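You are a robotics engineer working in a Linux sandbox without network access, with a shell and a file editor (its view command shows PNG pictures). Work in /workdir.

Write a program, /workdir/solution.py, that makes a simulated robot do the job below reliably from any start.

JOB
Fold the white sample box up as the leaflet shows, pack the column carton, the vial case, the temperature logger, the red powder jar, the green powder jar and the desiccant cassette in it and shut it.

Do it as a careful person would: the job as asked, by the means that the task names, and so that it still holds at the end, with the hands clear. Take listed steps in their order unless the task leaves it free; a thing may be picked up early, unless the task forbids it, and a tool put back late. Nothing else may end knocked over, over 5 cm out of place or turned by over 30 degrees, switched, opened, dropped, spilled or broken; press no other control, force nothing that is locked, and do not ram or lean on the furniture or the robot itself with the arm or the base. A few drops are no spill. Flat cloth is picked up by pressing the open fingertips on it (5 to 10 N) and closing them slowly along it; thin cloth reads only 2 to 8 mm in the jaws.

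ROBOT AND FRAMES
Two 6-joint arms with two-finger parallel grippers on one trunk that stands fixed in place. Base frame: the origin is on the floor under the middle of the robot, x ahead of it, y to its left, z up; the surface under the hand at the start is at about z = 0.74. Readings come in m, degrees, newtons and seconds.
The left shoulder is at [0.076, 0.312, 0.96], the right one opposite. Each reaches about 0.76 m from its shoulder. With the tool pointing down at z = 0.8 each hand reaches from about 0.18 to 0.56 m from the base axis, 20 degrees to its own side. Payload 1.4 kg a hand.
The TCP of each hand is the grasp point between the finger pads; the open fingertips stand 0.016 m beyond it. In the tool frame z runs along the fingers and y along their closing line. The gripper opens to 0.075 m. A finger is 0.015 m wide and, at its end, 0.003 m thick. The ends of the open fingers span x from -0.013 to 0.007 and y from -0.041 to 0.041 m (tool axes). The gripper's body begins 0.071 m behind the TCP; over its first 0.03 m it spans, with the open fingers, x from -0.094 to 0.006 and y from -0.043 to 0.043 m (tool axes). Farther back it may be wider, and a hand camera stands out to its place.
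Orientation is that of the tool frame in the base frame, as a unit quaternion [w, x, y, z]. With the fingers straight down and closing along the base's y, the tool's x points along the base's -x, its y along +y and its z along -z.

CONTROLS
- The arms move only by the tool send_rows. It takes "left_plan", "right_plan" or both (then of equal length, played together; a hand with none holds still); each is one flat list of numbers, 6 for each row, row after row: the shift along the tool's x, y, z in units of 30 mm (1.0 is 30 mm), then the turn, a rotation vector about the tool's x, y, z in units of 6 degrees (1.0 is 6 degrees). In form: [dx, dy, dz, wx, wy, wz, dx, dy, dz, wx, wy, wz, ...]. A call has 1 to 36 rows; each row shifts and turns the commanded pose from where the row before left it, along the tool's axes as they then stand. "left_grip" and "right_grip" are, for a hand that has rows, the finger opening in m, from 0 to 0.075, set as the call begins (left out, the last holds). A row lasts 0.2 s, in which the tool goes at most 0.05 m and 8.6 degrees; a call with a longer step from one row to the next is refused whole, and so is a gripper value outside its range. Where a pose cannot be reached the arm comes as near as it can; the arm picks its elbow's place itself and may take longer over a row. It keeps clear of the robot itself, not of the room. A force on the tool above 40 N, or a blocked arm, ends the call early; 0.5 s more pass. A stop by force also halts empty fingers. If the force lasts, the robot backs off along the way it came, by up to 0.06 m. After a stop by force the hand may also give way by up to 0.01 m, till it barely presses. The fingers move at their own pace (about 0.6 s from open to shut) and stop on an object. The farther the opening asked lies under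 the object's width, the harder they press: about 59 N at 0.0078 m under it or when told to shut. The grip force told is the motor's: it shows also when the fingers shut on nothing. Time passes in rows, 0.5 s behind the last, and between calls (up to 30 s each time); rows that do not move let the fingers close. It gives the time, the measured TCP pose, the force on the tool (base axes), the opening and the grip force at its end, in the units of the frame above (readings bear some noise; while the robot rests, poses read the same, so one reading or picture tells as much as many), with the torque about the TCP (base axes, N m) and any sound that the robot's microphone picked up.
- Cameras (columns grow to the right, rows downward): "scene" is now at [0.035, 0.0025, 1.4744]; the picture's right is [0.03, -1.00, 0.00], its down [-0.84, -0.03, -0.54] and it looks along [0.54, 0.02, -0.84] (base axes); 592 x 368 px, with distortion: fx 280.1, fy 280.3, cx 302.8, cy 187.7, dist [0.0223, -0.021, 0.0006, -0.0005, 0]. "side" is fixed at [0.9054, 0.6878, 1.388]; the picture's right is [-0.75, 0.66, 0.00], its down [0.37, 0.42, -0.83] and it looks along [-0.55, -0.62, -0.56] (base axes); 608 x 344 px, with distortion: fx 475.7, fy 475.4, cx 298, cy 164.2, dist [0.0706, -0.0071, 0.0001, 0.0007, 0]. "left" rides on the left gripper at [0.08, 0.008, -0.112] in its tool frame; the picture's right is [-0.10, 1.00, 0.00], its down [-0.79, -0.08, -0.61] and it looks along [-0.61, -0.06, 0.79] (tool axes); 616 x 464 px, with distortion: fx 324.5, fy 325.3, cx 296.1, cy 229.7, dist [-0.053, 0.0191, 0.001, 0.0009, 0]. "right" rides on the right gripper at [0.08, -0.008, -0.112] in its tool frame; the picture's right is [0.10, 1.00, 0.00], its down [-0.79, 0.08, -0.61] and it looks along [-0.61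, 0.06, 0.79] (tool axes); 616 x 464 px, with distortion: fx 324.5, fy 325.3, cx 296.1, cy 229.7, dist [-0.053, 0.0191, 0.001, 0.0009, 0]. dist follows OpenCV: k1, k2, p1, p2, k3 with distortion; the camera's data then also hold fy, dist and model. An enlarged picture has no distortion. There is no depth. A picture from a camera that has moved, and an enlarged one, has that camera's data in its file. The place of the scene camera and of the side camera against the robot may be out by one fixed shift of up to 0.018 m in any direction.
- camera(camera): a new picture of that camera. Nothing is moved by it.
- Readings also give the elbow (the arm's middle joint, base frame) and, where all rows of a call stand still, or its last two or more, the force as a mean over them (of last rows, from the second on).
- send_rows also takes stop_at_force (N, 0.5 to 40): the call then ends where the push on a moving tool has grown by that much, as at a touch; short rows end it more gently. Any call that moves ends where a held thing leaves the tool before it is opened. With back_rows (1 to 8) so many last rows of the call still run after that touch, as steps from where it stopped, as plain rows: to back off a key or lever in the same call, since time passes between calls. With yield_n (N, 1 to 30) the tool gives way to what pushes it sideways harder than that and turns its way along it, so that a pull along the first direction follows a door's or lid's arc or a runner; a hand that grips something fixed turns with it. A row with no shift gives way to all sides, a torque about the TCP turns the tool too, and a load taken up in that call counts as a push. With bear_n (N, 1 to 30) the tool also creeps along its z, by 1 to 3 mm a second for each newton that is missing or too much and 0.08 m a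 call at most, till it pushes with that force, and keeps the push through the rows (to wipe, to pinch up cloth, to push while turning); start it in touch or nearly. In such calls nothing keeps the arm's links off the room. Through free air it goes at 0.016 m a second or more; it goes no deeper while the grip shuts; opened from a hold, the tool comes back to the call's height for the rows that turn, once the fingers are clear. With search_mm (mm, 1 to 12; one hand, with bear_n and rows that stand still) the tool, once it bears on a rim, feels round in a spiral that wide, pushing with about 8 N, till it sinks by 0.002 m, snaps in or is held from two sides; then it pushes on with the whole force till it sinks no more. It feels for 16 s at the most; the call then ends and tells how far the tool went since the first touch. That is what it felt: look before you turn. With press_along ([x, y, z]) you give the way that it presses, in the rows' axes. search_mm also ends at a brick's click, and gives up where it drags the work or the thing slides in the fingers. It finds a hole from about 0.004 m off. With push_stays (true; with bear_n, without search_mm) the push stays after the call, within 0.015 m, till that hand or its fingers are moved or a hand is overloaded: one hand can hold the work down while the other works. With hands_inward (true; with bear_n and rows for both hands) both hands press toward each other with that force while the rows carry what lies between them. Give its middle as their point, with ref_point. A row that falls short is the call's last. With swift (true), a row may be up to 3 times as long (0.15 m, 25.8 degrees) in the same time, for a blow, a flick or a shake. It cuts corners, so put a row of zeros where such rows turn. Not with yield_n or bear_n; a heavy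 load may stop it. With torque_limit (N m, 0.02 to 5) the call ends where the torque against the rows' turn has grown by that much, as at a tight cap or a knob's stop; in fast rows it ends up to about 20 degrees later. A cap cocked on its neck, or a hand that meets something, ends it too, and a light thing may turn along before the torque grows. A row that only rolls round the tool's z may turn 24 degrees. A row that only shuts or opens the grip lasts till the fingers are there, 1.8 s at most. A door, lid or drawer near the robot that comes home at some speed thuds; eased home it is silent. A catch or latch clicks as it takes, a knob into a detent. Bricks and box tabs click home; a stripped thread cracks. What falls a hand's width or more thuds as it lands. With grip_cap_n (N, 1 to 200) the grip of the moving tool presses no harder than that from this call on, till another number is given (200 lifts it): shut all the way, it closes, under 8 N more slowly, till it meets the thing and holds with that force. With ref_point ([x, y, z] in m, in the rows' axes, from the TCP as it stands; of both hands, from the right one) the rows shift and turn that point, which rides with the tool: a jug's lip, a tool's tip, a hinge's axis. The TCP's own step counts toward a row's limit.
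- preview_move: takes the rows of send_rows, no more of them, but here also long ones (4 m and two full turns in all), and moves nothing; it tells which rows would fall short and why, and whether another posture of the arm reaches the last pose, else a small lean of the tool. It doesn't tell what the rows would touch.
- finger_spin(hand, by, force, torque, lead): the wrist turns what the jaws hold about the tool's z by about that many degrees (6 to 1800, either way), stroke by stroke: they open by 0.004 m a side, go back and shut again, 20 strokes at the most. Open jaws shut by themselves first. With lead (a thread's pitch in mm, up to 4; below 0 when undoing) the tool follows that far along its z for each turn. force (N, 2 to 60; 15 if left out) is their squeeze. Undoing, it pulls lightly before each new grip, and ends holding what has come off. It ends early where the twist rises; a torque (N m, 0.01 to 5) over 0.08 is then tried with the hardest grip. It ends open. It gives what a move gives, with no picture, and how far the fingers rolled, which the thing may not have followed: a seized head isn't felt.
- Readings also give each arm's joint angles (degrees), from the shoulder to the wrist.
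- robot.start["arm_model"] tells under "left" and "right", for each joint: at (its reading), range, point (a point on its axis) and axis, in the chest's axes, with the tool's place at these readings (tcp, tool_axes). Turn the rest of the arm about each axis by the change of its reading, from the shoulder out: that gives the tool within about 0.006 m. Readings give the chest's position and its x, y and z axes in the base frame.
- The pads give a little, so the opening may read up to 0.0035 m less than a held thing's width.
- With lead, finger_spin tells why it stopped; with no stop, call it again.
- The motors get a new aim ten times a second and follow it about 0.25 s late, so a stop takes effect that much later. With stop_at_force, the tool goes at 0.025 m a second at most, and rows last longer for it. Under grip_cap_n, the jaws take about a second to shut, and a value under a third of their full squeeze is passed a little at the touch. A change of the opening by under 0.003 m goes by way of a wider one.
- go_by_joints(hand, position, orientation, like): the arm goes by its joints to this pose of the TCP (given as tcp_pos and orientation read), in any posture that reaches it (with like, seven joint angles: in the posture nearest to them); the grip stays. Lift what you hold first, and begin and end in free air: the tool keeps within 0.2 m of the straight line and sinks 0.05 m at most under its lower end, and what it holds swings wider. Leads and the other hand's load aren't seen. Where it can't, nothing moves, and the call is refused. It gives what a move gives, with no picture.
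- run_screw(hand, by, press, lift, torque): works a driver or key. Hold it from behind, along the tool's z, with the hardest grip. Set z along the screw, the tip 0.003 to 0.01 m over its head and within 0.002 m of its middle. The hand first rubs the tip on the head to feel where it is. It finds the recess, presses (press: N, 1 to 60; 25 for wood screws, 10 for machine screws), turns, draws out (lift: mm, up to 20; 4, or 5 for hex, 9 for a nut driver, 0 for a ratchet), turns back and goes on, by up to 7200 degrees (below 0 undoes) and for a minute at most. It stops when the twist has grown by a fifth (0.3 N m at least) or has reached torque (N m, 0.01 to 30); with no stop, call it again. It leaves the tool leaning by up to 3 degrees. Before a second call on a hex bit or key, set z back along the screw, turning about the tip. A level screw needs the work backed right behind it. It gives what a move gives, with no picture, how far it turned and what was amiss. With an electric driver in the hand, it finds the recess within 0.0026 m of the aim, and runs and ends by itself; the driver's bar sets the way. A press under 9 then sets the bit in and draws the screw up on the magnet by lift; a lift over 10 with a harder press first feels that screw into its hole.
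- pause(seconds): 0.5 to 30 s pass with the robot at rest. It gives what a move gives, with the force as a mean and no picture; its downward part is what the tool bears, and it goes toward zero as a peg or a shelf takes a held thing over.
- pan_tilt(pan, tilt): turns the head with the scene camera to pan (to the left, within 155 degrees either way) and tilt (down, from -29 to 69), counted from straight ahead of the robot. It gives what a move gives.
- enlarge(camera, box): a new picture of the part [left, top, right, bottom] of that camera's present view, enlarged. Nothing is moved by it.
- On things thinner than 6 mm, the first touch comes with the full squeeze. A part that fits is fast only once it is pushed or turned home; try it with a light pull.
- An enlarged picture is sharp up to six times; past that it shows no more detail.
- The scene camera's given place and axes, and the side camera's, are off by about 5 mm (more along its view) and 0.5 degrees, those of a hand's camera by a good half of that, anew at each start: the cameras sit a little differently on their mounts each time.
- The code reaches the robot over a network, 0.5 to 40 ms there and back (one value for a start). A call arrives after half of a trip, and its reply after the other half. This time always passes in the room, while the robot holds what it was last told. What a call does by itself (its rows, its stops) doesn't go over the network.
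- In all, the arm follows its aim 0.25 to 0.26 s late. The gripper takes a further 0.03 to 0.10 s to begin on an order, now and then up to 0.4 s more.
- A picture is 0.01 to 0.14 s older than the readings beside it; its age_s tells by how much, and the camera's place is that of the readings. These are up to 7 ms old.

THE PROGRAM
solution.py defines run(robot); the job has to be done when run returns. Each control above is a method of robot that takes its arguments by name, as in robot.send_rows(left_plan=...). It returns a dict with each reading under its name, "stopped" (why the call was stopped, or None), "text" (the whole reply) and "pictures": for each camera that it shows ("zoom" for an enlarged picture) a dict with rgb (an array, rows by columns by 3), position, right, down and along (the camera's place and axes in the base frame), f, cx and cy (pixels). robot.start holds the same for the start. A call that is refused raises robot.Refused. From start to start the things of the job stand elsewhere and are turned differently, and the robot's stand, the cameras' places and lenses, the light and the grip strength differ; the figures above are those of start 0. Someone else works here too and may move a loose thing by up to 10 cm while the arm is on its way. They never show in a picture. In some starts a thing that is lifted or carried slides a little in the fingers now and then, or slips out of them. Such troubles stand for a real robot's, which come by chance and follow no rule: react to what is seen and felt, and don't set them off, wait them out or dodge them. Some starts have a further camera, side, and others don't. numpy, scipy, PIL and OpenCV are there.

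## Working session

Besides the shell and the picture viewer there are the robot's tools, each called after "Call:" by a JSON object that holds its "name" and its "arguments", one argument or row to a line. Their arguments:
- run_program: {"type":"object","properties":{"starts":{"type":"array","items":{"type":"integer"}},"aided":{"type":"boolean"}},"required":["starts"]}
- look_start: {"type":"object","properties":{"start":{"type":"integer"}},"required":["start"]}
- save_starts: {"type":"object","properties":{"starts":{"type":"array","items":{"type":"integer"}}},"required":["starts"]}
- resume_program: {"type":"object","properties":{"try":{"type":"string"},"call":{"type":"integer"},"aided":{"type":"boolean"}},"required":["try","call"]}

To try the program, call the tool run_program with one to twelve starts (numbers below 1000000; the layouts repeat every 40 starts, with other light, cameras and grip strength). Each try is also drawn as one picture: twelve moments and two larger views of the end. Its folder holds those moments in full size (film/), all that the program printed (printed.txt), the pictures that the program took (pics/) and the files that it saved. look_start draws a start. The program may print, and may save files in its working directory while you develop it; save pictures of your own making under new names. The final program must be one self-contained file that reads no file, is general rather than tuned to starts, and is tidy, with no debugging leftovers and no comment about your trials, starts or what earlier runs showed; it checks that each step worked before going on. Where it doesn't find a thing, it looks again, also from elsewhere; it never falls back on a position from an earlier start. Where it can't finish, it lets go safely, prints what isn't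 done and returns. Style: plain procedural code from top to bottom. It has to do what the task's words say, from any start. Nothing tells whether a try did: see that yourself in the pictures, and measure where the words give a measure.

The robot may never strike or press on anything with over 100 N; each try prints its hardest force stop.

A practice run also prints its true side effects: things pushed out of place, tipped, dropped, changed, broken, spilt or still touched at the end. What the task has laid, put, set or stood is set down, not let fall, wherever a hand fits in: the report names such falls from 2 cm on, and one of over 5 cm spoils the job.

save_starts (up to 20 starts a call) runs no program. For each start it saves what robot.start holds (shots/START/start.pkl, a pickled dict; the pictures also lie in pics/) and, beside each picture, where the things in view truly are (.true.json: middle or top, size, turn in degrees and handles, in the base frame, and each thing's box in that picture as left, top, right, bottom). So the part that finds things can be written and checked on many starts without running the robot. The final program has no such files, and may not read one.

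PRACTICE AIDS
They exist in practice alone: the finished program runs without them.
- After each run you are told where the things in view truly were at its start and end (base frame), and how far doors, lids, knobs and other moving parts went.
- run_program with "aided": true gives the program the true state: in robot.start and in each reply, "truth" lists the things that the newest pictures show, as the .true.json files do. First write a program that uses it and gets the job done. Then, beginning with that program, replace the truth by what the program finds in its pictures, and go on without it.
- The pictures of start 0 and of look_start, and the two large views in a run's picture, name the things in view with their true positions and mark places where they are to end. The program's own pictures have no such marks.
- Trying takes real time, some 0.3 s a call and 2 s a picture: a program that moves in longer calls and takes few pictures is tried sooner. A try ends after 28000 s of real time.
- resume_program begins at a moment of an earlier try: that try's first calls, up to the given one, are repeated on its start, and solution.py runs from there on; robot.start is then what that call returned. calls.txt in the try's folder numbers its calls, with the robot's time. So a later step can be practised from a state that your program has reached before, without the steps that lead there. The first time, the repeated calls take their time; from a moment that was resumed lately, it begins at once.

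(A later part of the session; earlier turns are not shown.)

```bash
cd /workdir && cat src/k_front.py src/n_run.py
```

```text
# ---------------------------------------------------------------- the front wall and its inner wall
# The right hand holds the front wall upright, the left one tucks the inner wall down round the ears and clamps it,
# and the right one presses the wall top until the tabs click into their slots.

def front_crease():
    return crease_at('front wall', 1, 22)


def stand_front(goal):
    """Raise the front wall toward an angle and hold it there."""
    crease = front_crease()
    pin = min(widest_pin(crease) + 4 * (crease['angle'] > 38), 34)
    stop = jaw_opening(crease, pin - 1, 34, goal)
    if catch_flap(crease, pin, stop, 34):
        set_grip('right', None, rows=3, grip_cap_n=14)
    rlog(crease, 'stand')
    return not state['lost']['right']


def front_upright():
    """See where the held front wall stands and set it upright. False if the finger behind it leaves the inner wall no room."""
    glance(*HEM)
    crease = front_crease()
    pin, width, roll = bite_now(crease)
    goal = jaw_opening(crease, pin, roll, 88)
    rlog(crease, 'glance %.1f' % goal)
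    if pin + crease['flex'] < 23.5 or abs(goal - width) > 9 or (where('right')[1] @ vec(0, -width / 2, 16) + where('right')[0])[2] > TABLE + 12:
        return False
    if abs(goal - width) > 1:
        set_grip('right', goal, rows=4, grip_cap_n=16)
    rlog(crease, 'upright')
    return opening('right') < goal + 2.5 and set_grip('right', None, rows=1, grip_cap_n=40)


def hem_pose(y, z, roll, width, lean=11):
    """The left tool with its inner fingertip at (y, z), near the front wall's near end."""
    R = box_axes() @ turn(-X * roll) @ turn(-Y * lean) @ DOWN
    return on_box(-81, y, z) - R @ vec(6, -width / 2, 16), R


def hem_top_pose(z):
    R = box_axes() @ turn(X * 6) @ turn(Y * 8) @ turn(-Z * 65) @ DOWN
    return on_box(84, 83, z) - R @ vec(-3, 0, 16), R


def hem_room():
    crease = front_crease()
    plunge = hem_pose(72, 30, 22, 46)
    bent = loaded('left', plunge, wrench(plunge[1], box_axes() @ vec(0, 7, -5)))
    press = hem_top_pose(53)
    margins = (lambda: on_table(on_box(-83, 75, 0)), lambda: 485 - norm((press[0] - ARM_BASE['right'])[:2]),
               lambda: room('left', [hem_pose(74, 14, 2, 22, 3), hem_pose(74, 90, 2, 22, 3), plunge, bent, hem_pose(57, 62, 28, 46)], 46, park_pose('right')),
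               lambda: room('right', [press, raised(press, 50), bite_pose(crease, 30, 55, 34), bite_pose(crease, 5, 75, -2, 115)], 52, park_pose('left')) - 5)
    return least(margin() for margin in margins)


def tuck_inner_wall():
    """Press the inner wall down along an arc and pinch it to the front wall."""
    if not arrive('left', hem_pose(63, 98, 28, 46), hem_pose(63, 80, 28, 46), step=15, within=2, grip=46):
        return False
    for angle, push in ((-8, 2), (8, 5), (25, 7), (42, 8), (58, 8)):
        y, z = 89 - 32 * cos(angle), 57 - 32 * sin(angle)
        pose = hem_pose(y, z, 28 if angle < 50 else 22, 46)
        load = wrench(pose[1], box_axes() @ vec(0, sin(max(angle, 0)), -cos(angle)) * push, vec(6, -23, 16))
        if not glide('left', [pose], [load], rest=2) or where('left')[0][2] > pose[0][2] + 15:
            hemlog(y, z)
            return False
        hemlog(y, z)
    return (glide('left', [hem_pose(73, 27, 16, 28)], box_axes() @ vec(0, 6, -5), grip=28, grip_cap_n=55, rest=3)
            and glide('left', [hem_pose(75, 26, 12, 16)], box_axes() @ vec(0, 2, -6), grip=0, rest=3))


def leave_hem():
    """Draw the right hand out from beside the left one."""
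    p, R = where('right')
    way = [(p + box_axes() @ vec(*by), R) for by in ((0, 0, 0), (7, 1, 14), (22, -6, 44), (40, -30, 74), (45, -100, 105))]
    return glide('right', way, step=12, rest=0, grip=opening('right') + 4, grip_cap_n=200)


def clamp_hem():
    """Take the hem deep between the left fingers."""
    for y, z, roll, width, push in ((78, 34, 4, 12, (0, 0, -5)), (74, 32, 2, 22, (0, 1, -2)), (74, 14, 2, 22, (0, 1, -7)), (79, 14, 0, 10, (0, 0, -5))):
        if not glide('left', [hem_pose(y, z, roll, width, 3)], box_axes() @ vec(*push), grip=width * (width > 20), grip_cap_n=200, rest=3):
            return False
        hemlog(y, z)
    return True


def press_hem():
    """Press the wall top down while the left fingers let the inner wall slip into its slots."""
    park('right')
    state['angles'].update(dict.fromkeys(SIDE_WALLS, 88))
    glance(*HEM)
    top, clicks = hem_top_pose(53), state['clicks']
    hemlog(0, 2)
    aside = top[0] + box_axes() @ vec(0, -90, 50), top[1]
    if (swing('right', aside, grip=0, grip_cap_n=20) and arrive('right', raised(top, 40), raised(top, 12), step=20, within=1.5)
            and glide('left', [where('left')], grip=0, grip_cap_n=6, rest=3) and glide('right', [top], -Z * 10) and glide('right', [top], -Z * 29, rest=30)):
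        hemlog(0, 29)
        for width, press in ((15, 29), (26, 29), (0, 29), (26, 29), (0, 31), (26, 31), (0, 33), (26, 33)):
            if state['clicks'] > clicks + 1 or not (glide('right', [top], -Z * press, rest=0) and set_grip('left', width, rows=7, grip_cap_n=30)):
                break
            hemlog(width, press)
        set_grip('left', 30, rows=15, grip_cap_n=200)
    lift_off('right', 50)
    withdraw('right')


def make_hem():
    make_room(hem_room, 0)
    checkpoint('front')
    if not (stand_front(86) and front_upright()):
        dwell(3)
        let_go(front_crease())
    elif swing('left', hem_pose(140, 112, 28, 44), grip=44, grip_cap_n=200) and tuck_inner_wall():
        hemlog(0, 1)
        if leave_hem() and clamp_hem():
            press_hem()
        lift_off('left', 90, grip=30, grip_cap_n=200)
    else:
        peek('hem')
        p, R = where('left')
        glide('left', [(p, R), hem_pose(60, 62, 28, 46), hem_pose(63, 100, 28, 46), hem_pose(140, 110, 28, 46)], step=12, grip=46, rest=0)
        let_go(front_crease())


def hem_locked():
    angles = state['angles']
    return angles['front wall'] > 82 and angles['wall top'] > 74 and flap_angle('inner wall') > 168


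def roll_in_front():
    for _ in range(12):
        state['most press'] = 25
        if state['angles']['front wall'] < 13:
            crease_flap('inner wall', 72, 62, 58)
            crease_flap('front wall', 25, 18, 15)
        if state['angles']['front wall'] < 40:
            make_room(lambda: bite_room(front_crease()), 3)
            if stand_front(84):
                dwell(5)
            let_go(front_crease())
        else:
            make_hem()
        look(*HEM)
        if hem_locked():
            state['angles'].update({**dict.fromkeys(SIDE_WALLS, 89), **{side + ' front ear': 90 for side in SIDES}})
            return
    raise Trouble('the inner wall would not lock')


# ---------------------------------------------------------------- the job

def measure_blank(guess):
    """Find the flat blank in an enlarged picture of the scene camera."""
    view = scene_view(blank_corners(guess))
    place, share = match_blank(view, guess, (36, 36), guess[2] + np.arange(-8, 9, 2), 3)
    return view, place, share


def get_bearings():
    """Find the blank, use its outline to learn the errors of the arms and the cameras, and map the table round it."""
    park(*HANDS)
    for _ in range(3):
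        _, before, _ = measure_blank(find_blank())
        views = survey(before)
        view, after, share = measure_blank(before)
        if share > 0.3 and norm((after - before) * vec(1, 1, 2)) < 7:
            place, sightings = calibrate(views, before)
            log('calibrated', place, true_place(), len(views), [sum(s[0]['hand'] == hand for s in sightings) for hand in HANDS])
            if all(sum(found[0]['hand'] == hand for found in sightings) >= 3 for hand in HANDS):
                break
    else:
        raise Trouble('the flat box could not be measured')
    seen, _, _ = sight_blank(view, after)
    state['scene_error'] = difference(view['given'], compose(box_pose(place), seen))
    state.update(place=place, angles=dict.fromkeys(PANELS, 0.0), share=0.45, shifts=0)
    map_table(scene_view())
    log('scene', state['scene_error'], 'edge', state['table edge'])


def fold_sides():
    for side in SIDES:
        crease_flap(side + ' wall', 86.5, 83.5, 79)


def crease_lid():
    for side in SIDES:
        crease_flap(side + ' wing', 93, 89.5, 87)
    crease_flap('lid flap', 71, 62, 55)


def let_go_safely():
    if 8 < opening('left') < 60 and state['reply']['left_grip_force'] > 5:
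        set_down()
    for hand in HANDS:
        if where(hand)[0][2] < TABLE + 110:
            lift_off(hand, 80, grip=min(opening(hand) + 25, 75), grip_cap_n=200)
    park(*HANDS)


STEPS = (('finding the box', get_bearings), ('the side walls', fold_sides), ('the ears', fold_ears), ('the front wall', roll_in_front),
         ("the lid's wings and flap", crease_lid), ('the back wall', raise_lid), ('packing', pack), ('shutting the lid', shut_lid))


def run(robot):
    begin(robot)
    for index, (_, step) in enumerate(STEPS):
        try:
            step()
        except (Trouble, robot.Refused) as trouble:
            let_go_safely()
            print('Stopped: %s. Not done: %s.' % (trouble, ', '.join(name for name, _ in STEPS[index:])))
            return
    print('The box is folded, packed and shut.')
```

```bash
cd /workdir && cat src/l_pack.py src/m_lid.py
```

```text
# ---------------------------------------------------------------- packing

PAD = vec(-3, 0, 8)


def grasp_pose(foot, heading, lean, roll, back, width):
    """The tool at a thing that stands on `foot`. `heading` is the way that the fingers' sloping edge faces, `back` the offset from the middle."""
    R = turn(Z * heading) @ turn(X * roll) @ turn(-Y * lean) @ DOWN
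    low = 2 + 10 * sin(lean) + 8 * cos(lean) + abs(sin(roll)) * (width / 2 + 3)
    return foot - turn(Z * heading) @ X * back + Z * low - R @ PAD, R


def put_pose(name, lean, roll, back):
    (_, width, _), place, _ = GOODS[name]
    return grasp_pose(on_box(*place, CARD), state['place'][2] - 90, lean, roll, back, width)


def packing_room():
    return least(room('left', [raised(put_pose(name, 24, 5, 0), up) for up in (0, 75)], 60, park_pose('right')) for name in GOODS)


def choose_grasp(name, found):
    """A grasp (heading, lean, roll, offset, roll when put down) that leaves the arm room at the thing and at its place in the box."""
    (length, width, _), foot = found['size'], found['foot']
    radial = atan2(*(foot - ARM_BASE['left'])[1::-1])
    headings = [found['heading'] + 180 * k for k in range(-2, 3)] if length > width else [-90, -60, -120, -30, 0, 30]
    headings = [heading for heading in headings if abs(heading - radial) < 112]
    grasps = [(heading, lean, roll * np.sign(radial - heading), back * (length - width), roll * np.sign(radial - heading) / 2 + more)
              for roll, back in ((0, 0), (0, 0.2), (6, 0.2), (12, 0.2), (18, 0.2), (24, 0.2)) for lean in (18, 26, 8)
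              for heading in headings for more in (0, 6)]

    def margin(grasp):
        heading, lean, roll, back, then = grasp
        poses = grasp_pose(foot, heading, lean, roll, back, width + 20), put_pose(name, lean, then, back)
        return room('left', [raised(pose, up) for pose in poses for up in (0, 75)], width + 25)

    return first_fit(grasps, margin, 8)


def holding(found):
    return abs(opening('left') - found['size'][1] - 1) < 7


def pick_up(name, found):
    """Take a thing in the left hand. Gives the grasp, or None if the thing isn't held."""
    for _ in range(3):
        heading, lean, roll, back, _ = grasp = choose_grasp(name, found)
        width = found['size'][1]
        above = raised(grasp_pose(found['foot'], heading, lean, roll, back, width + 20), 70)
        if not swing('left', above, grip=width + 24, grip_cap_n=200, rest=2):
            return None
        before, found = found, find_thing(name, hand_view('left'), found['size'])
        if found is None:
            return None
        turned = (found['heading'] - before['heading'] + 90) % 180 - 90 if found['size'][0] > found['size'][1] else 0
        if norm(found['foot'] - before['foot']) < 12 and abs(turned) < 12:
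            break
    else:
        return None
    pose = grasp_pose(found['foot'], heading + turned, lean, roll, back, width + 20)
    log('  grasp', name, np.round(grasp), room('left', [pose]).round())
    if arrive('left', raised(pose, 28), pose, step=15, within=1.5, tries=2) and set_grip('left', 0, rows=5, grip_cap_n=25) and holding(found):
        if glide('left', [raised(pose, 28)], step=10, rest=0) and holding(found):
            return grasp
    lift_off('left', 60, grip=width + 24, grip_cap_n=200)
    return None


def carry_in(name, found, grasp):
    """Carry the held thing low to the box and set it down in its place."""
    _, lean, _, back, roll = grasp
    put = put_pose(name, lean, roll, back)
    start = aim('left')
    if (move('left', raised(start, 42), step=25) and swing('left', raised(put, 68)) and holding(found)
            and arrive('left', raised(put, 28), step=15, within=2, tries=1) and holding(found)):
        arrive('left', raised(put, -0.5), step=7, within=3, tries=1)
        log('  down', (where('left')[0] - put[0]), wrist_force('left'))
        set_grip('left', found['size'][1] + 9, rows=2, grip_cap_n=200)
    elif holding(found):
        set_down()
    lift_off('left', max(TABLE + 95 - where('left')[0][2], 10))


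def set_down():
    """Lower whatever the left hand holds until it rests, and open the fingers."""
    regain('left')
    move('left', raised(aim('left'), TABLE + 20 - aim('left')[0][2]), step=8, stop_at_force=6)
    set_grip('left', opening('left') + 12, grip_cap_n=200)


def packed(name, found, slack):
    """Whether a thing lies flat in the box, within `slack` mm of its place and clear of where the wings and the flap come down."""
    corners = (thing_corners(found) - on_box(0, 0, 0)) @ box_axes()
    off = norm((found['foot'] - on_box(*GOODS[name][1], 0))[:2])
    return off < slack and np.abs(corners[:, 0]).max() < 92 and -88 < corners[:, 1].min() < corners[:, 1].max() < 70


def pack():
    tries = dict.fromkeys(GOODS, 0)
    while True:
        look()
        for name, found in find_things().items():
            if not packed(name, found, 11 + 8 * tries[name]):
                break
        else:
            return
        tries[name] += 1
        if tries[name] > 5:
            raise Trouble('the %s could not be packed' % name)
        grasp = pick_up(name, found)
        if grasp is not None:
            carry_in(name, found, grasp)


# ---------------------------------------------------------------- the back wall and the lid

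def flap_pose(back, lid, height):
    """The right tool astride the lid's flap, with the back wall and the lid at the given angles."""
    p, R = panel_pose('lid flap', angles={**state['angles'], 'back wall': back, 'lid': lid})
    axes = R @ turn(X * 90) @ turn(-Y * 12) @ DOWN
    return p + R @ (PANELS['lid flap'][1] - Y * height) - axes @ TIP, axes


def sweep_pose(back, lid, reach=24):
    """The closed right jaws behind the lid's top end, `reach` mm past it."""
    p, R = panel_pose('lid', angles={'back wall': back, 'lid': lid})
    roll = np.interp(back + lid, (45, 100, 150), (45, 20, 10))
    axes = box_axes() @ turn(X * roll) @ turn(-Y * np.interp(back + lid, (30, 80, 130, 165), (10, 25, 25, 10))) @ DOWN
    down = box_axes() @ turn(X * min(roll - 13, 90 - back - lid)) @ -Z
    return p + R @ vec(0, -297.4, 0) + down * reach - axes @ vec(0, 3, 16), axes


def lid_top_pose(lid, along):
    """The closed right fingertips on the lid, `along` mm from its hinge."""
    p, R = panel_pose('lid', angles={'back wall': 90, 'lid': lid})
    axes = box_axes() @ turn(X * 25) @ turn(-Y * 10) @ DOWN
    return p + R @ vec(0, -135.1 - along, -1) - axes @ TIP, axes


def left_tips_pose(x, y, z, roll):
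    """The closed left fingertips at a point of the box, with the hand leaning toward the tray."""
    R = box_axes() @ turn(-X * roll) @ DOWN
    return on_box(x, y, z) - R @ TIP, R


def tuck_pose(lid, flap, along):
    """The closed left fingertips on the flap's outer face."""
    p, R = panel_pose('lid flap', angles={'back wall': 90, 'lid': lid, 'lid flap': flap})
    return left_tips_pose(*box_axes().T @ (p + R @ vec(0, -297.4 - along, -1) - on_box(0, 0, 0)), 52)


def lid_room():
    right = [sweep_pose(*step) for step in ((14, 0), (55, 12), (90, 15), (90, 30))] + [lid_top_pose(45, 130), lid_top_pose(90, 110)]
    if state['angles']['back wall'] < 25:
        right += [flap_pose(0, 0, 90), flap_pose(0, 0, 16), flap_pose(40, 14, 16)]
    left = left_tips_pose(-20, -10, 3, 35), left_tips_pose(0, 91, 42, 58), left_tips_pose(0, 160, 110, 58), tuck_pose(71, 102, 31)
    margins = (packing_room, lambda: room('right', right, 10, park_pose('left')) + 4, lambda: room('left', left, 10, park_pose('right')),
               lambda: on_table(on_box(-50, -10, 0)))
    return least(margin() for margin in margins)


def sweep(steps, push=1.6, **options):
    pushes = [box_axes() @ vec(0, sin(back + lid), cos(back + lid)) * push for back, lid in steps]
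    return glide('right', [sweep_pose(*step) for step in steps], pushes, step=10, swivel=5, **options)


def get_behind_lid(back, lid):
    p, R = sweep_pose(back, lid)
    behind = box_axes() @ -Y * 28
    return (swing('right', eased('right', (p + behind - R[:, 2] * 30 + Z * 50, R)), grip=0, grip_cap_n=20)
            and glide('right', [eased('right', (p + behind, R)), (p, R)], step=15, swivel=7, rest=0))


def leave_lid():
    """Draw the right hand back from behind the lid."""
    p, R = where('right')
    glide('right', [eased('right', (p + box_axes() @ vec(0, -45, 15), R))], step=25, rest=0)
    regain('right')


def raise_lid():
    """The left fingertips hold the bottom down while the right hand lifts the lid by its flap and then pushes it up from behind."""
    for _ in range(3):
        make_room(lid_room)
        on = left_tips_pose(-20, -10, CARD, 35)
        back, lid = state['angles']['back wall'], state['angles']['lid']
        ready = (swing('left', raised(on, 90), grip=0, grip_cap_n=20)
                 and glide('left', [raised(on, 8), on, on], [np.zeros(3), np.zeros(3), -Z * 14], step=12))
        if ready and back + lid < 11:
            ready = (swing('right', flap_pose(back, lid, 90), grip=40, grip_cap_n=200) and arrive('right', flap_pose(back, lid, 16), step=20, within=2)
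                     and set_grip('right', 0, rows=4, grip_cap_n=25) and opening('right') > 1)
            steps = (8, 8), (22, 14), (45, 14)
            ready = (ready and glide('right', [flap_pose(*step, 16) for step in steps],
                                     [box_axes() @ vec(0, sin(step[0]), cos(step[0])) * 1.5 for step in steps], step=10, rest=12)
                     and glide('right', [flap_pose(24, 3, 16)], step=12, rest=0))
            p, R = where('right')
            glide('right', [(p, R), (p, R), (p - R[:, 2] * 45, R), (p - R[:, 2] * 45 + Z * 30, R)], step=12, grip=45, grip_cap_n=200, rest=0)
            back, lid = 14, 0
        if ready and get_behind_lid(back, lid):
            if sweep([step for step in ((22, 6), (35, 12), (55, 14), (75, 14), (90, 17)) if step[0] > back], rest=20):
                sweep([(75, 14), (50, 6), (40, 0)], 0, rest=0)
            leave_lid()
        lift_off('left', 95)
        look(*LID)
        if state['angles']['back wall'] > 28:
            return
    raise Trouble('the lid would not stay up')


def lower_lid():
    """Bring the lid down to just above the front wall, with the left fingertips keeping the box from sliding."""
    back, lid = state['angles']['back wall'], state['angles']['lid']
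    if not (swing('left', left_tips_pose(0, 130, 100, 58), grip=0, grip_cap_n=20)
            and arrive('left', left_tips_pose(0, 110, 42, 58), left_tips_pose(0, 91, 42, 58), step=15, within=2) and get_behind_lid(back, lid)):
        return False
    steps = [step for step in ((60, 14), (78, 14), (90, 16), (90, 30)) if sum(step) > back + lid + 4]
    if steps and not sweep(steps, rest=0):
        return False
    for lid, along in ((45, 130), (58, 118), (70, 110)):
        if lid == 70 and not glide('left', [left_tips_pose(0, 135, 50, 58), left_tips_pose(0, 135, 100, 58)], step=15, rest=0):
            return False
        pose = lid_top_pose(lid, along)
        if not glide('right', [pose], box_axes() @ vec(0, cos(lid), -sin(lid)) * 1.2, step=8, rest=2) or where('right')[0][2] > pose[0][2] + 9:
            return False
        say(lid)
    return True


def tuck_flap():
    """Push the flap in behind the front wall while the lid comes down."""
    start = min(state['angles']['lid flap'], 80)
    if not arrive('left', tuck_pose(71, start - 25, 34), step=15, within=2):
        return False
    for flap, push in ((start - 5, 1), (88, 3 + (77 - start) / 8), (103, 5 + (77 - start) / 8)):
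        if not glide('left', [tuck_pose(71, flap, 31)], box_axes() @ vec(0, cos(70 + flap), -sin(70 + flap)) * push, rest=2):
            return False
        say('tuck')
    goal = lid_top_pose(80, 110)
    done = glide_both({'right': [goal], 'left': [tuck_pose(76, 103, 30)]}, {'right': -Z * 3, 'left': box_axes() @ -Y * push})
    say('down')
    return done and where('right')[0][2] < goal[0][2] + 4


def lid_shut():
    angles = state['angles']
    return angles['back wall'] > 84 and angles['back wall'] + angles['lid'] > 176 and angles['lid flap'] > 70


def shut_lid():
    for _ in range(4):
        make_room(lid_room, 0)
        tucked = state['angles']['back wall'] + state['angles']['lid'] > 166 and state['angles']['lid flap'] > 70
        if tucked:
            tucked = swing('right', raised(lid_top_pose(80, 110), 50), grip=0, grip_cap_n=20)
        else:
            tucked = lower_lid() and tuck_flap()
            if not tucked: peek('lid')
            p, R = where('left')
            glide('left', [(p + box_axes() @ vec(0, 30, 15), R), (p + box_axes() @ vec(0, 110, 70), R)], step=20, rest=0)
        if tucked and glide('right', [lid_top_pose(91, 110)], -Z * 6, rest=2) and glide('right', [lid_top_pose(91, 110)], -Z * 11, rest=30):
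            lift_off('right', 70)
        else:
            glide('right', [lid_top_pose(45, 130), sweep_pose(90, 16), sweep_pose(60, 14), sweep_pose(40, 8)], step=15, swivel=7, rest=0)
            leave_lid()
        look(*LID, 'lid flap')
        if lid_shut():
            return
    raise Trouble('the lid would not stay shut')
```

```bash
cd /workdir && cat src/f_look.py src/f_table.py src/g_things.py
```

```text
# ---------------------------------------------------------------- seeing the box
# The hinged model's cut edges and folds are laid over a picture; the state that meets the most of its edges is the true one.

NAMES = list(PANELS)
PARENTS = np.array([NAMES.index(PANELS[name][0] or name) for name in NAMES])
STEP, DARKER, FLUTES = range(3)     # an edge shows as a step either way, as a step into the dark, or as the brown line of the cut board
BOUNDS = np.array([(outline.min(0), outline.max(0)) for *_, outline in PANELS.values()])


def edge_table():
    """Points along the panels' borders: the panel's number, the point, the outward normal, and whether it lies on the panel's crease."""
    rows = []
    for index, (name, (parent, crease, out, outline)) in enumerate(PANELS.items()):
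        children = [child for child in PANELS.values() if child[0] == name]
        for a, b in zip(outline, np.roll(outline, -1, 0)):
            normal = unit(np.cross(b - a, Z))
            normal *= np.sign(normal @ (a - outline.mean(0)))
            count = int(norm(b - a) / 4.5)
            for point in (a + (b - a) * (i + 0.5) / count for i in range(count)):
                if parent and not any(abs((point - child[1]) @ child[2]) < 0.1 for child in children):
                    rows.append((index, point, normal, abs((point - crease) @ out) < 0.1))
    return [np.array(column) for column in zip(*rows)]


EDGES = edge_table()


def moved_by(names):
    """The numbers of the panels that move with some creases."""
    moved = set()
    for index, name in enumerate(NAMES):
        if name in names or PARENTS[index] in moved:
            moved.add(index)
    return sorted(moved)


def box_edges(view, place, angles, unknown=()):
    """The edges that a camera sees: points, the way across each in the picture, weights, and how each shows."""
    poses = [panel_pose(name, place, angles) for name in NAMES]
    origins, turns = np.array([pose[0] for pose in poses]), np.array([pose[1] for pose in poses])
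    index, points, normals, fold = EDGES
    camera = view['pose'][0]
    R = turns[index]
    points, normals, faces = origins[index] + np.einsum('nij,nj->ni', R, points), np.einsum('nij,nj->ni', R, normals), R[:, :, 2]
    eye = camera - points
    eye /= np.linalg.norm(eye, axis=1)[:, None]
    others = turns[PARENTS[index], :, 2]
    facing, open_cut = np.sum(faces * eye, 1), ~fold & (np.sum(normals * eye, 1) > 0.3)
    convex = np.minimum(facing, np.sum(others * eye, 1)) < 0
    front = faces * np.sign(facing)[:, None]
    aside = np.where(fold[:, None], (faces + others) * np.where(convex, -0.9, 1.3)[:, None], front * CARD / 2)
    weights = np.where(fold, (np.sum(faces * others, 1) < 0.85) * np.where(convex, 0.7, 0.3), 1) * ~np.isin(index, unknown)
    # Take out what the other panels or the robot's plate hide.
    local, lens = (points - origins[:, None]) @ turns, np.einsum('ki,kij->kj', camera - origins, turns)[:, None]
    part = (CARD / 2 - local[..., 2]) / (lens[..., 2] - local[..., 2])
    hit = (local + part[..., None] * (lens - local))[..., :2]
    hides = (part * norm(camera - points[0]) > 4.5) & (part < 1) & np.all((hit > BOUNDS[:, None, 0, :2]) & (hit < BOUNDS[:, None, 1, :2]), -1)
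    hides[list(unknown)] = hides[index, np.arange(len(index))] = False
    pixels = project(view, points)
    seen = (weights > 0) & ~hides.any(0) & (points[:, 0] + eye[:, 0] * (PLATE[1][2] - points[:, 2]) / eye[:, 2] > PLATE[1][0])
    seen &= np.all((pixels > 0) & (pixels < view['rgb'].shape[1::-1]), 1)
    along = project(view, points + np.cross(normals, faces)) - pixels
    length = np.linalg.norm(along, axis=1) + 1e-9
    across = along[:, ::-1] * vec(1, -1) / length[:, None]
    across *= np.sign(np.sum(across * (project(view, points + normals - front) - pixels), 1))[:, None]
    weights = weights * length / length.max()
    cut, apart = seen & open_cut, np.interp(np.abs(facing), (0.03, 0.12), (0.5, 1))
    groups = ((seen, points + aside, weights * apart, np.where(open_cut & (np.abs(facing) > 0.15), DARKER, STEP)),
              (cut, points - aside, weights * apart * 0.6, np.full(len(cut), STEP)), (cut, points, weights, np.full(len(cut), FLUTES)))
    return [np.concatenate(column) for column in zip(*[(at[use], across[use], weight[use], kind[use]) for use, at, weight, kind in groups])]


def slopes(view, blur):
    """The picture's contrast per pixel, to the right and downward, and its thin brown lines."""
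    levels = cv2.GaussianBlur(np.log(view['rgb'] @ vec(0.1, 0.4, 0.5) + 25).astype(np.float32), (0, 0), blur)
    blue = cv2.GaussianBlur(np.log(view['rgb'][..., 2] + np.float32(12)), (0, 0), 0.7)
    lines = cv2.GaussianBlur(cv2.morphologyEx(blue, cv2.MORPH_BLACKHAT, np.ones((7, 7))), (0, 0), blur)
    slope = np.stack([*np.gradient(levels)[::-1], np.maximum(lines - 0.03, 0) * 0.4], -1) * np.float32(np.hypot(blur, 0.7))
    slope[:2] = slope[-2:] = slope[:, :2] = slope[:, -2:] = 0
    clear = np.ones(levels.shape, np.uint8)
    for *middle, radius in np.vstack([arm_spheres(hand, where(hand), opening(hand)) for hand in HANDS]):
        depth = max((middle - view['pose'][0]) @ view['pose'][1][:, 2], 100)
        cv2.circle(clear, project(view, middle).astype(int).tolist(), int((radius + 6) * view['f'][0] / depth), 0, -1)
    return slope * clear[..., None]


def evidence(view, slope, edges, shifts=np.zeros((1, 3))):
    """How well some edges show in the picture, for each of some shifts of the box."""
    points, across, weights, kind = edges
    pixels = project(view, points + shifts[:, None]).astype(np.float32)
    found = cv2.remap(slope, pixels[..., 0], pixels[..., 1], cv2.INTER_LINEAR)
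    step = found[..., 0] * across[:, 0] + found[..., 1] * across[:, 1]
    step = np.where(kind == DARKER, -step, np.abs(step)) - 0.6 * np.abs(found[..., 0] * across[:, 1] - found[..., 1] * across[:, 0])
    step = np.where(kind == FLUTES, found[..., 2], np.maximum(step, 0))
    return (step / (step + 0.07) - 0.22) @ weights


def match_box(view, place, names, reach, twist):
    """The place of the box, up to `reach` mm and `twist` degrees from a guess, going by the panels whose angles are known."""
    slope = slopes(view, 2)
    grid = np.array([(x, y, 0) for x in range(-reach, reach + 1, 4) for y in range(-reach, reach + 1, 4)], float)
    best = (-np.inf, place)
    for angle in np.arange(-twist, twist + 0.1, 1.5):
        edges = [column[::2] for column in box_edges(view, place + Z * angle, state['angles'], moved_by(names))]
        scores = evidence(view, slope, edges, grid)
        if scores.max() > best[0]:
            best = scores.max(), place + Z * angle + grid[np.argmax(scores)]
    return best[1]


def climb(worth, start, steps):
    """Improve some numbers one at a time, in ever smaller steps."""
    best, value = np.array(start, float), worth(start)
    for step in np.concatenate([np.diag(steps) * scale for scale in (1, 1, 0.5, 0.5, 0.25)]):
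        for way in (1, -1):
            while (better := worth(best + step * way)) > value:
                best, value = best + step * way, better
    return best, value


HEM = 'front wall', 'wall top', 'inner wall'
LID = 'back wall', 'lid'


def likely_angles(names):
    """The states that some creases may be in."""
    if names == HEM:
        return [(89, 85, 94)] + [(front, top, both - top) for front in range(0, 92, 4) for top in (3, 28) for both in range(40, 130, 5)]
    if names[:2] == LID:
        states = [(back, both - back) for back in range(0, 95, 5) for both in np.arange(back - 6, back + (25 if back < 60 else 95), 1.5)]
        flap = state['angles']['lid flap']
        return [(back, lid, 90 if back + lid > 168 else min(flap, 80))[:len(names)] for back, lid in states]
    if len(names) == 3:
        return [(wall, ear, ear) for wall in range(-4, 103, 2) for ear in ((0, -10, -20, -30, -42) if wall > 72 else (0,))]
    return [(angle,) for angle in range(-46 if names[0].endswith(' ear') else -10, 112, 2)]


def fit_box(view, place, names):
    """The box's place and the named creases' angles that fit a picture best, and the share of the edges that were found."""
    walls = [side + ' wall' for side in SIDES if side + ' wall' not in names and state['angles'][side + ' wall'] > 60]

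    def angles(numbers):
        return {**state['angles'], **dict(zip(list(names) + walls, numbers[3:]))}

    def worth(numbers, slope, unknown=()):
        return evidence(view, slope, box_edges(view, numbers[:3], angles(numbers), unknown))[0]

    sharp, soft = slopes(view, 0.8), slopes(view, 1.5)
    place, _ = climb(lambda numbers: worth(numbers, sharp, moved_by(names)), place, (2, 2, 0.6))
    options = sorted(likely_angles(names), key=lambda option: -worth(vec(*place, *option), soft)) if names else [()]
    starts = []
    for option in options[:40]:
        if len(starts) < 3 and all(norm(np.subtract(option, other)) > 7 for other in starts):
            starts.append(option)
    fits = [climb(lambda numbers: worth(numbers, sharp), vec(*place, *option), (1, 1, 0.3) + (2,) * len(names)) for option in starts]
    numbers = vec(*max(fits, key=lambda fit: fit[1])[0], *(state['angles'][wall] for wall in walls))
    numbers, value = climb(lambda numbers: worth(numbers, sharp), numbers, (1, 1, 0.3) + (1,) * len(names) + (3,) * len(walls))
    return numbers[:3], angles(numbers), value / box_edges(view, numbers[:3], angles(numbers))[2].sum()


def box_view(place, reach, names=()):
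    """An enlarged picture of the box and of `reach` mm round it."""
    corners = np.vstack([panel_corners(name, place) for name in PANELS])
    if 'lid' in names:
        corners = np.vstack([corners] + [on_box(x, y, z) for x in (-100, 100) for y, z in ((-260, 170), (-90, 215), (90, 60))])
    return scene_view(np.vstack([corners + vec(x, y, 15) for x in (-reach, reach) for y in (-reach, reach)]))


def look(*names, expected=None):
    """Clear the view and measure the box's place and the angles of the named creases."""
    park(*HANDS)
    place = state['place'] if expected is None else expected
    fits = []
    for reach, twist in ((32, 6), (140, 36)):
        view = box_view(place, reach, names)
        fits.append(fit_box(view, match_box(view, place, names, reach, twist), names))
        sighted(view, place, names, *fits[-1])
        if fits[0][2] > 0.8 * state['share']:
            break
    found, angles, share = max(fits, key=lambda fit: fit[2])
    if share < 0.12:
        raise Trouble('the box was lost from view')
    if norm((found - fits[0][0]) * vec(1, 1, 3)) > 6:
        state.update(place=found, share=0)
        return look(*names)
    found, angles, share = fits[0]
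    state.update(place=found, angles=angles, share=share)


def glance(*names):
    """Measure the box's place past the hands, leaving out the panels that the named creases move."""
    view = box_view(state['place'], 20)
    sharp = slopes(view, 0.8)
    rough = match_box(view, state['place'], names, 20, 4.5)
    state['place'], value = climb(lambda place: evidence(view, sharp, box_edges(view, place, state['angles'], moved_by(names)))[0], rough, (2, 2, 0.6))
    sighted(view, rough, (), state['place'], state['angles'], value / 100)


# ---------------------------------------------------------------- the free part of the table

MAP_CORNER, MAP_SHAPE, MAP_STEP = vec(60, -760), (190, 290), 4


def map_points():
    rows, columns = np.mgrid[:MAP_SHAPE[0], :MAP_SHAPE[1]]
    return np.stack([MAP_CORNER[0] + rows * MAP_STEP, MAP_CORNER[1] + columns * MAP_STEP, np.full(MAP_SHAPE, TABLE)], -1)


def behind_robot(view, points):
    """Which points the robot hides from a camera."""
    eye = view['pose'][0]
    rays = points - eye
    rays = rays / np.linalg.norm(rays, axis=-1, keepdims=True)
    hidden = (eye + rays * (PLATE[1][2] - eye[2]) / rays[..., 2:])[..., 0] < PLATE[1][0]
    for hand in HANDS:
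        shoulder, elbow = chain(hand, inverse(hand, where(hand))[0])[1][1:3]
        for *middle, radius in list(arm_spheres(hand, where(hand), 75)) + [(*shoulder, 60), (*elbow, 55)]:
            hidden |= np.linalg.norm(np.cross(middle - eye, rays), axis=-1) < radius + 12
    return hidden


def map_table(view):
    """Note the table's near edge, and how far each spot is from anything but the box."""
    flat, seen = overhead(view, cv2.GaussianBlur(view['rgb'].astype(np.float32), (0, 0), 0.8), MAP_CORNER, MAP_SHAPE, MAP_STEP, TABLE)
    seen &= ~behind_robot(view, map_points())
    card = np.zeros(MAP_SHAPE, np.uint8)
    for name in PANELS:
        cv2.fillPoly(card, [np.round((panel_corners(name)[:, :2] - MAP_CORNER) / MAP_STEP)[:, ::-1].astype(np.int32)], 1)
    apart = cv2.distanceTransform(1 - card, cv2.DIST_L2, 3) * MAP_STEP
    levels = np.log(flat + 5)
    change = levels - np.median(levels[seen & (apart > 12) & (apart < 40)], axis=0)
    light, tint = change.mean(-1), np.ptp(change, axis=-1)
    first_seen = np.argmax(seen.any(1))
    seen &= apart > 14
    band = np.abs(map_points()[0, :, 1] - state['place'][1] + 100) < 250
    off = (seen & ((light < -0.45) | (tint > 0.1)))[:, band].sum(1) > 0.6 * np.maximum(seen[:, band].sum(1), 10)
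    off[int((state['place'][0] - 100 - MAP_CORNER[0]) / MAP_STEP):] = False
    last = np.flatnonzero(off).max(initial=first_seen - 3)
    sharp = cv2.morphologyEx(light, cv2.MORPH_GRADIENT, np.ones((3, 3))) > 0.17
    other = (seen & (sharp | (tint > 0.12) | (light > 0.42))).astype(np.uint8)
    other[:last + 6] = 0
    _, labels, sizes, _ = cv2.connectedComponentsWithStats(other)
    other &= sizes[labels, cv2.CC_STAT_AREA] > 25
    state['table edge'] = MAP_CORNER[0] + (last + 1) * MAP_STEP
    state['free'] = cv2.distanceTransform(1 - other, cv2.DIST_L2, 3) * MAP_STEP


def free_round(points):
    """The least distance from some points to anything else on the table."""
    cells = (np.atleast_2d(points)[:, :2] - MAP_CORNER) / MAP_STEP
    return map_coordinates(state['free'], cells.T, order=1, mode='constant').min()


# ---------------------------------------------------------------- the things to pack
# For each: its length, width and height, its place on the box's bottom (where it lies along y), and its hue in degrees.

GOODS = {'column carton': ((115, 28, 20), (67, -8), 217), 'vial case': ((66, 42, 20), (15, -41), 26),
         'temperature logger': ((58, 24, 17), (20, 31), 52), 'red powder jar': ((36, 36, 21), (-44, -52), 0),
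         'green powder jar': ((36, 36, 21), (-60, -7), 135), 'desiccant cassette': ((50, 34, 18), (-22, 34), 272)}


def thing_corners(found, inset=0):
    """Points round a thing's coloured part, `inset` mm inside it; of a jar, that part is its cap."""
    length, width, height = found['size']
    if length == width:
        corners = [((width / 2 - inset) * cos(a), (width / 2 - inset) * sin(a), z) for a in range(0, 360, 20) for z in (height - 9 + inset, height - inset)]
    else:
        corners = [(x * (length / 2 - inset), y * (width / 2 - inset), z) for x in (-1, 1) for y in (-1, 1) for z in (inset, height - inset)]
    return found['foot'] + np.array(corners) @ turn(Z * found['heading']).T


def coloured_patches(view, hue, scale):
    """The outlines of the patches of some hue; `scale` is the picture's pixels per mm."""
    smooth = cv2.GaussianBlur(view['rgb'].astype(np.float32) + 4, (0, 0), 0.7)
    pale = smooth[(np.ptp(smooth, axis=-1) < 0.33 * smooth.max(-1)) & (smooth.max(-1) > 90)]
    white = np.median(pale / pale.mean(-1, keepdims=True), 0) if len(pale) else 1
    hues, saturation, value = cv2.split(cv2.cvtColor((smooth / white / 255).astype(np.float32), cv2.COLOR_RGB2HSV))
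    off = np.abs((hues - hue + 180) % 360 - 180)
    mask = (off < (13 if hue < 90 else 27)) & (saturation > (0.5 if 10 < hue < 90 else 0.33)) & (value > 0.1)

    def disc(size):
        return cv2.getStructuringElement(cv2.MORPH_ELLIPSE, (int(size * scale) | 1,) * 2)

    def outlines(mask):
        return cv2.findContours(mask, cv2.RETR_EXTERNAL, cv2.CHAIN_APPROX_NONE)[0]

    mask = cv2.morphologyEx(mask.astype(np.uint8), cv2.MORPH_CLOSE, disc(4.5))
    cv2.drawContours(mask, outlines(mask), -1, 1, -1)
    return [cv2.convexHull(outline)[:, 0] for outline in outlines(cv2.morphologyEx(mask, cv2.MORPH_OPEN, disc(4.5)))]


def fit_thing(view, hull, size):
    """The place of a thing of some size whose outline fits a patch best, and the misfit in mm."""
    at, axes = view['pose']
    ray = axes @ vec(*(hull.mean(0) - view['centre']) / view['f'], 1)
    depth = (TABLE + 3 + size[2] * 0.7 - at[2]) / min(ray[2], -0.1)
    ways = np.array([(cos(a), sin(a)) for a in range(0, 360, 10)])
    reach = (hull @ ways.T).max(0) + 0.5

    def thing(x):
        return dict(foot=vec(x[0], x[1], TABLE + 3), heading=x[2], size=size)

    def misses(x):
        miss = ((project(view, thing_corners(thing(x), 4)) @ ways.T).max(0) - reach) * depth / view['f'][0] + 3
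        return miss - 0.75 * miss.mean()

    fit = min((least_squares(misses, vec(*(at + ray * depth)[:2], heading), loss='soft_l1', diff_step=1e-4, max_nfev=25)
               for heading in ((-100, -40, 20) if size[0] != size[1] else (20,))), key=lambda fit: fit.cost)
    return thing(fit.x), np.sqrt(np.mean(fit.fun ** 2))


def find_thing(name, view, known=None):
    """A thing's foot, heading and size as it lies, or None if the picture doesn't show it."""
    (length, width, height), _, hue = GOODS[name]
    scale = view['f'][0] * max(-view['pose'][1][2, 2], 0.6) / (view['pose'][0][2] - TABLE - height)
    best = (3.5, None)
    for hull in coloured_patches(view, hue, scale):
        if 0.2 < cv2.contourArea(hull) / (scale ** 2 * length * width) < 5:
            for size, doubt in (((length, width, height), 0), ((length, height, width), 0.7))[:1 + (length > width)]:
                found, misfit = fit_thing(view, hull, known or size)
                if misfit + doubt < best[0] and found['foot'][0] > state['table edge'] and norm(found['foot'] - on_box(0, 200, 0)) < 450:
                    best = misfit + doubt, found
    spotted(name, view, best)
    return best[1]


def find_things():
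    """Where each thing is: looked for from above, then in a wider picture, and then with the left hand's camera."""
    found = dict.fromkeys(GOODS)
    for attempt in range(5):
        if attempt < 2:
            wide = 120 * attempt
            view = scene_view(np.array([on_box(x, y, 0) for x in (-190 - wide, 230 + wide) for y in (-100 - wide, 470 + wide)]))
        else:
            target = on_box(*((0, 0), (-60, 280), (60, 280))[attempt - 2], 0)
            swing('left', looking_pose('left', target, turn(-Z * 30) @ turn(-Y * 20) @ DOWN, 300), rest=2)
            view = hand_view('left')
        found = {name: thing or find_thing(name, view) for name, thing in found.items()}
        if all(found.values()):
            return found
    raise Trouble('the %s was not found' % next(name for name in GOODS if not found[name]))
```

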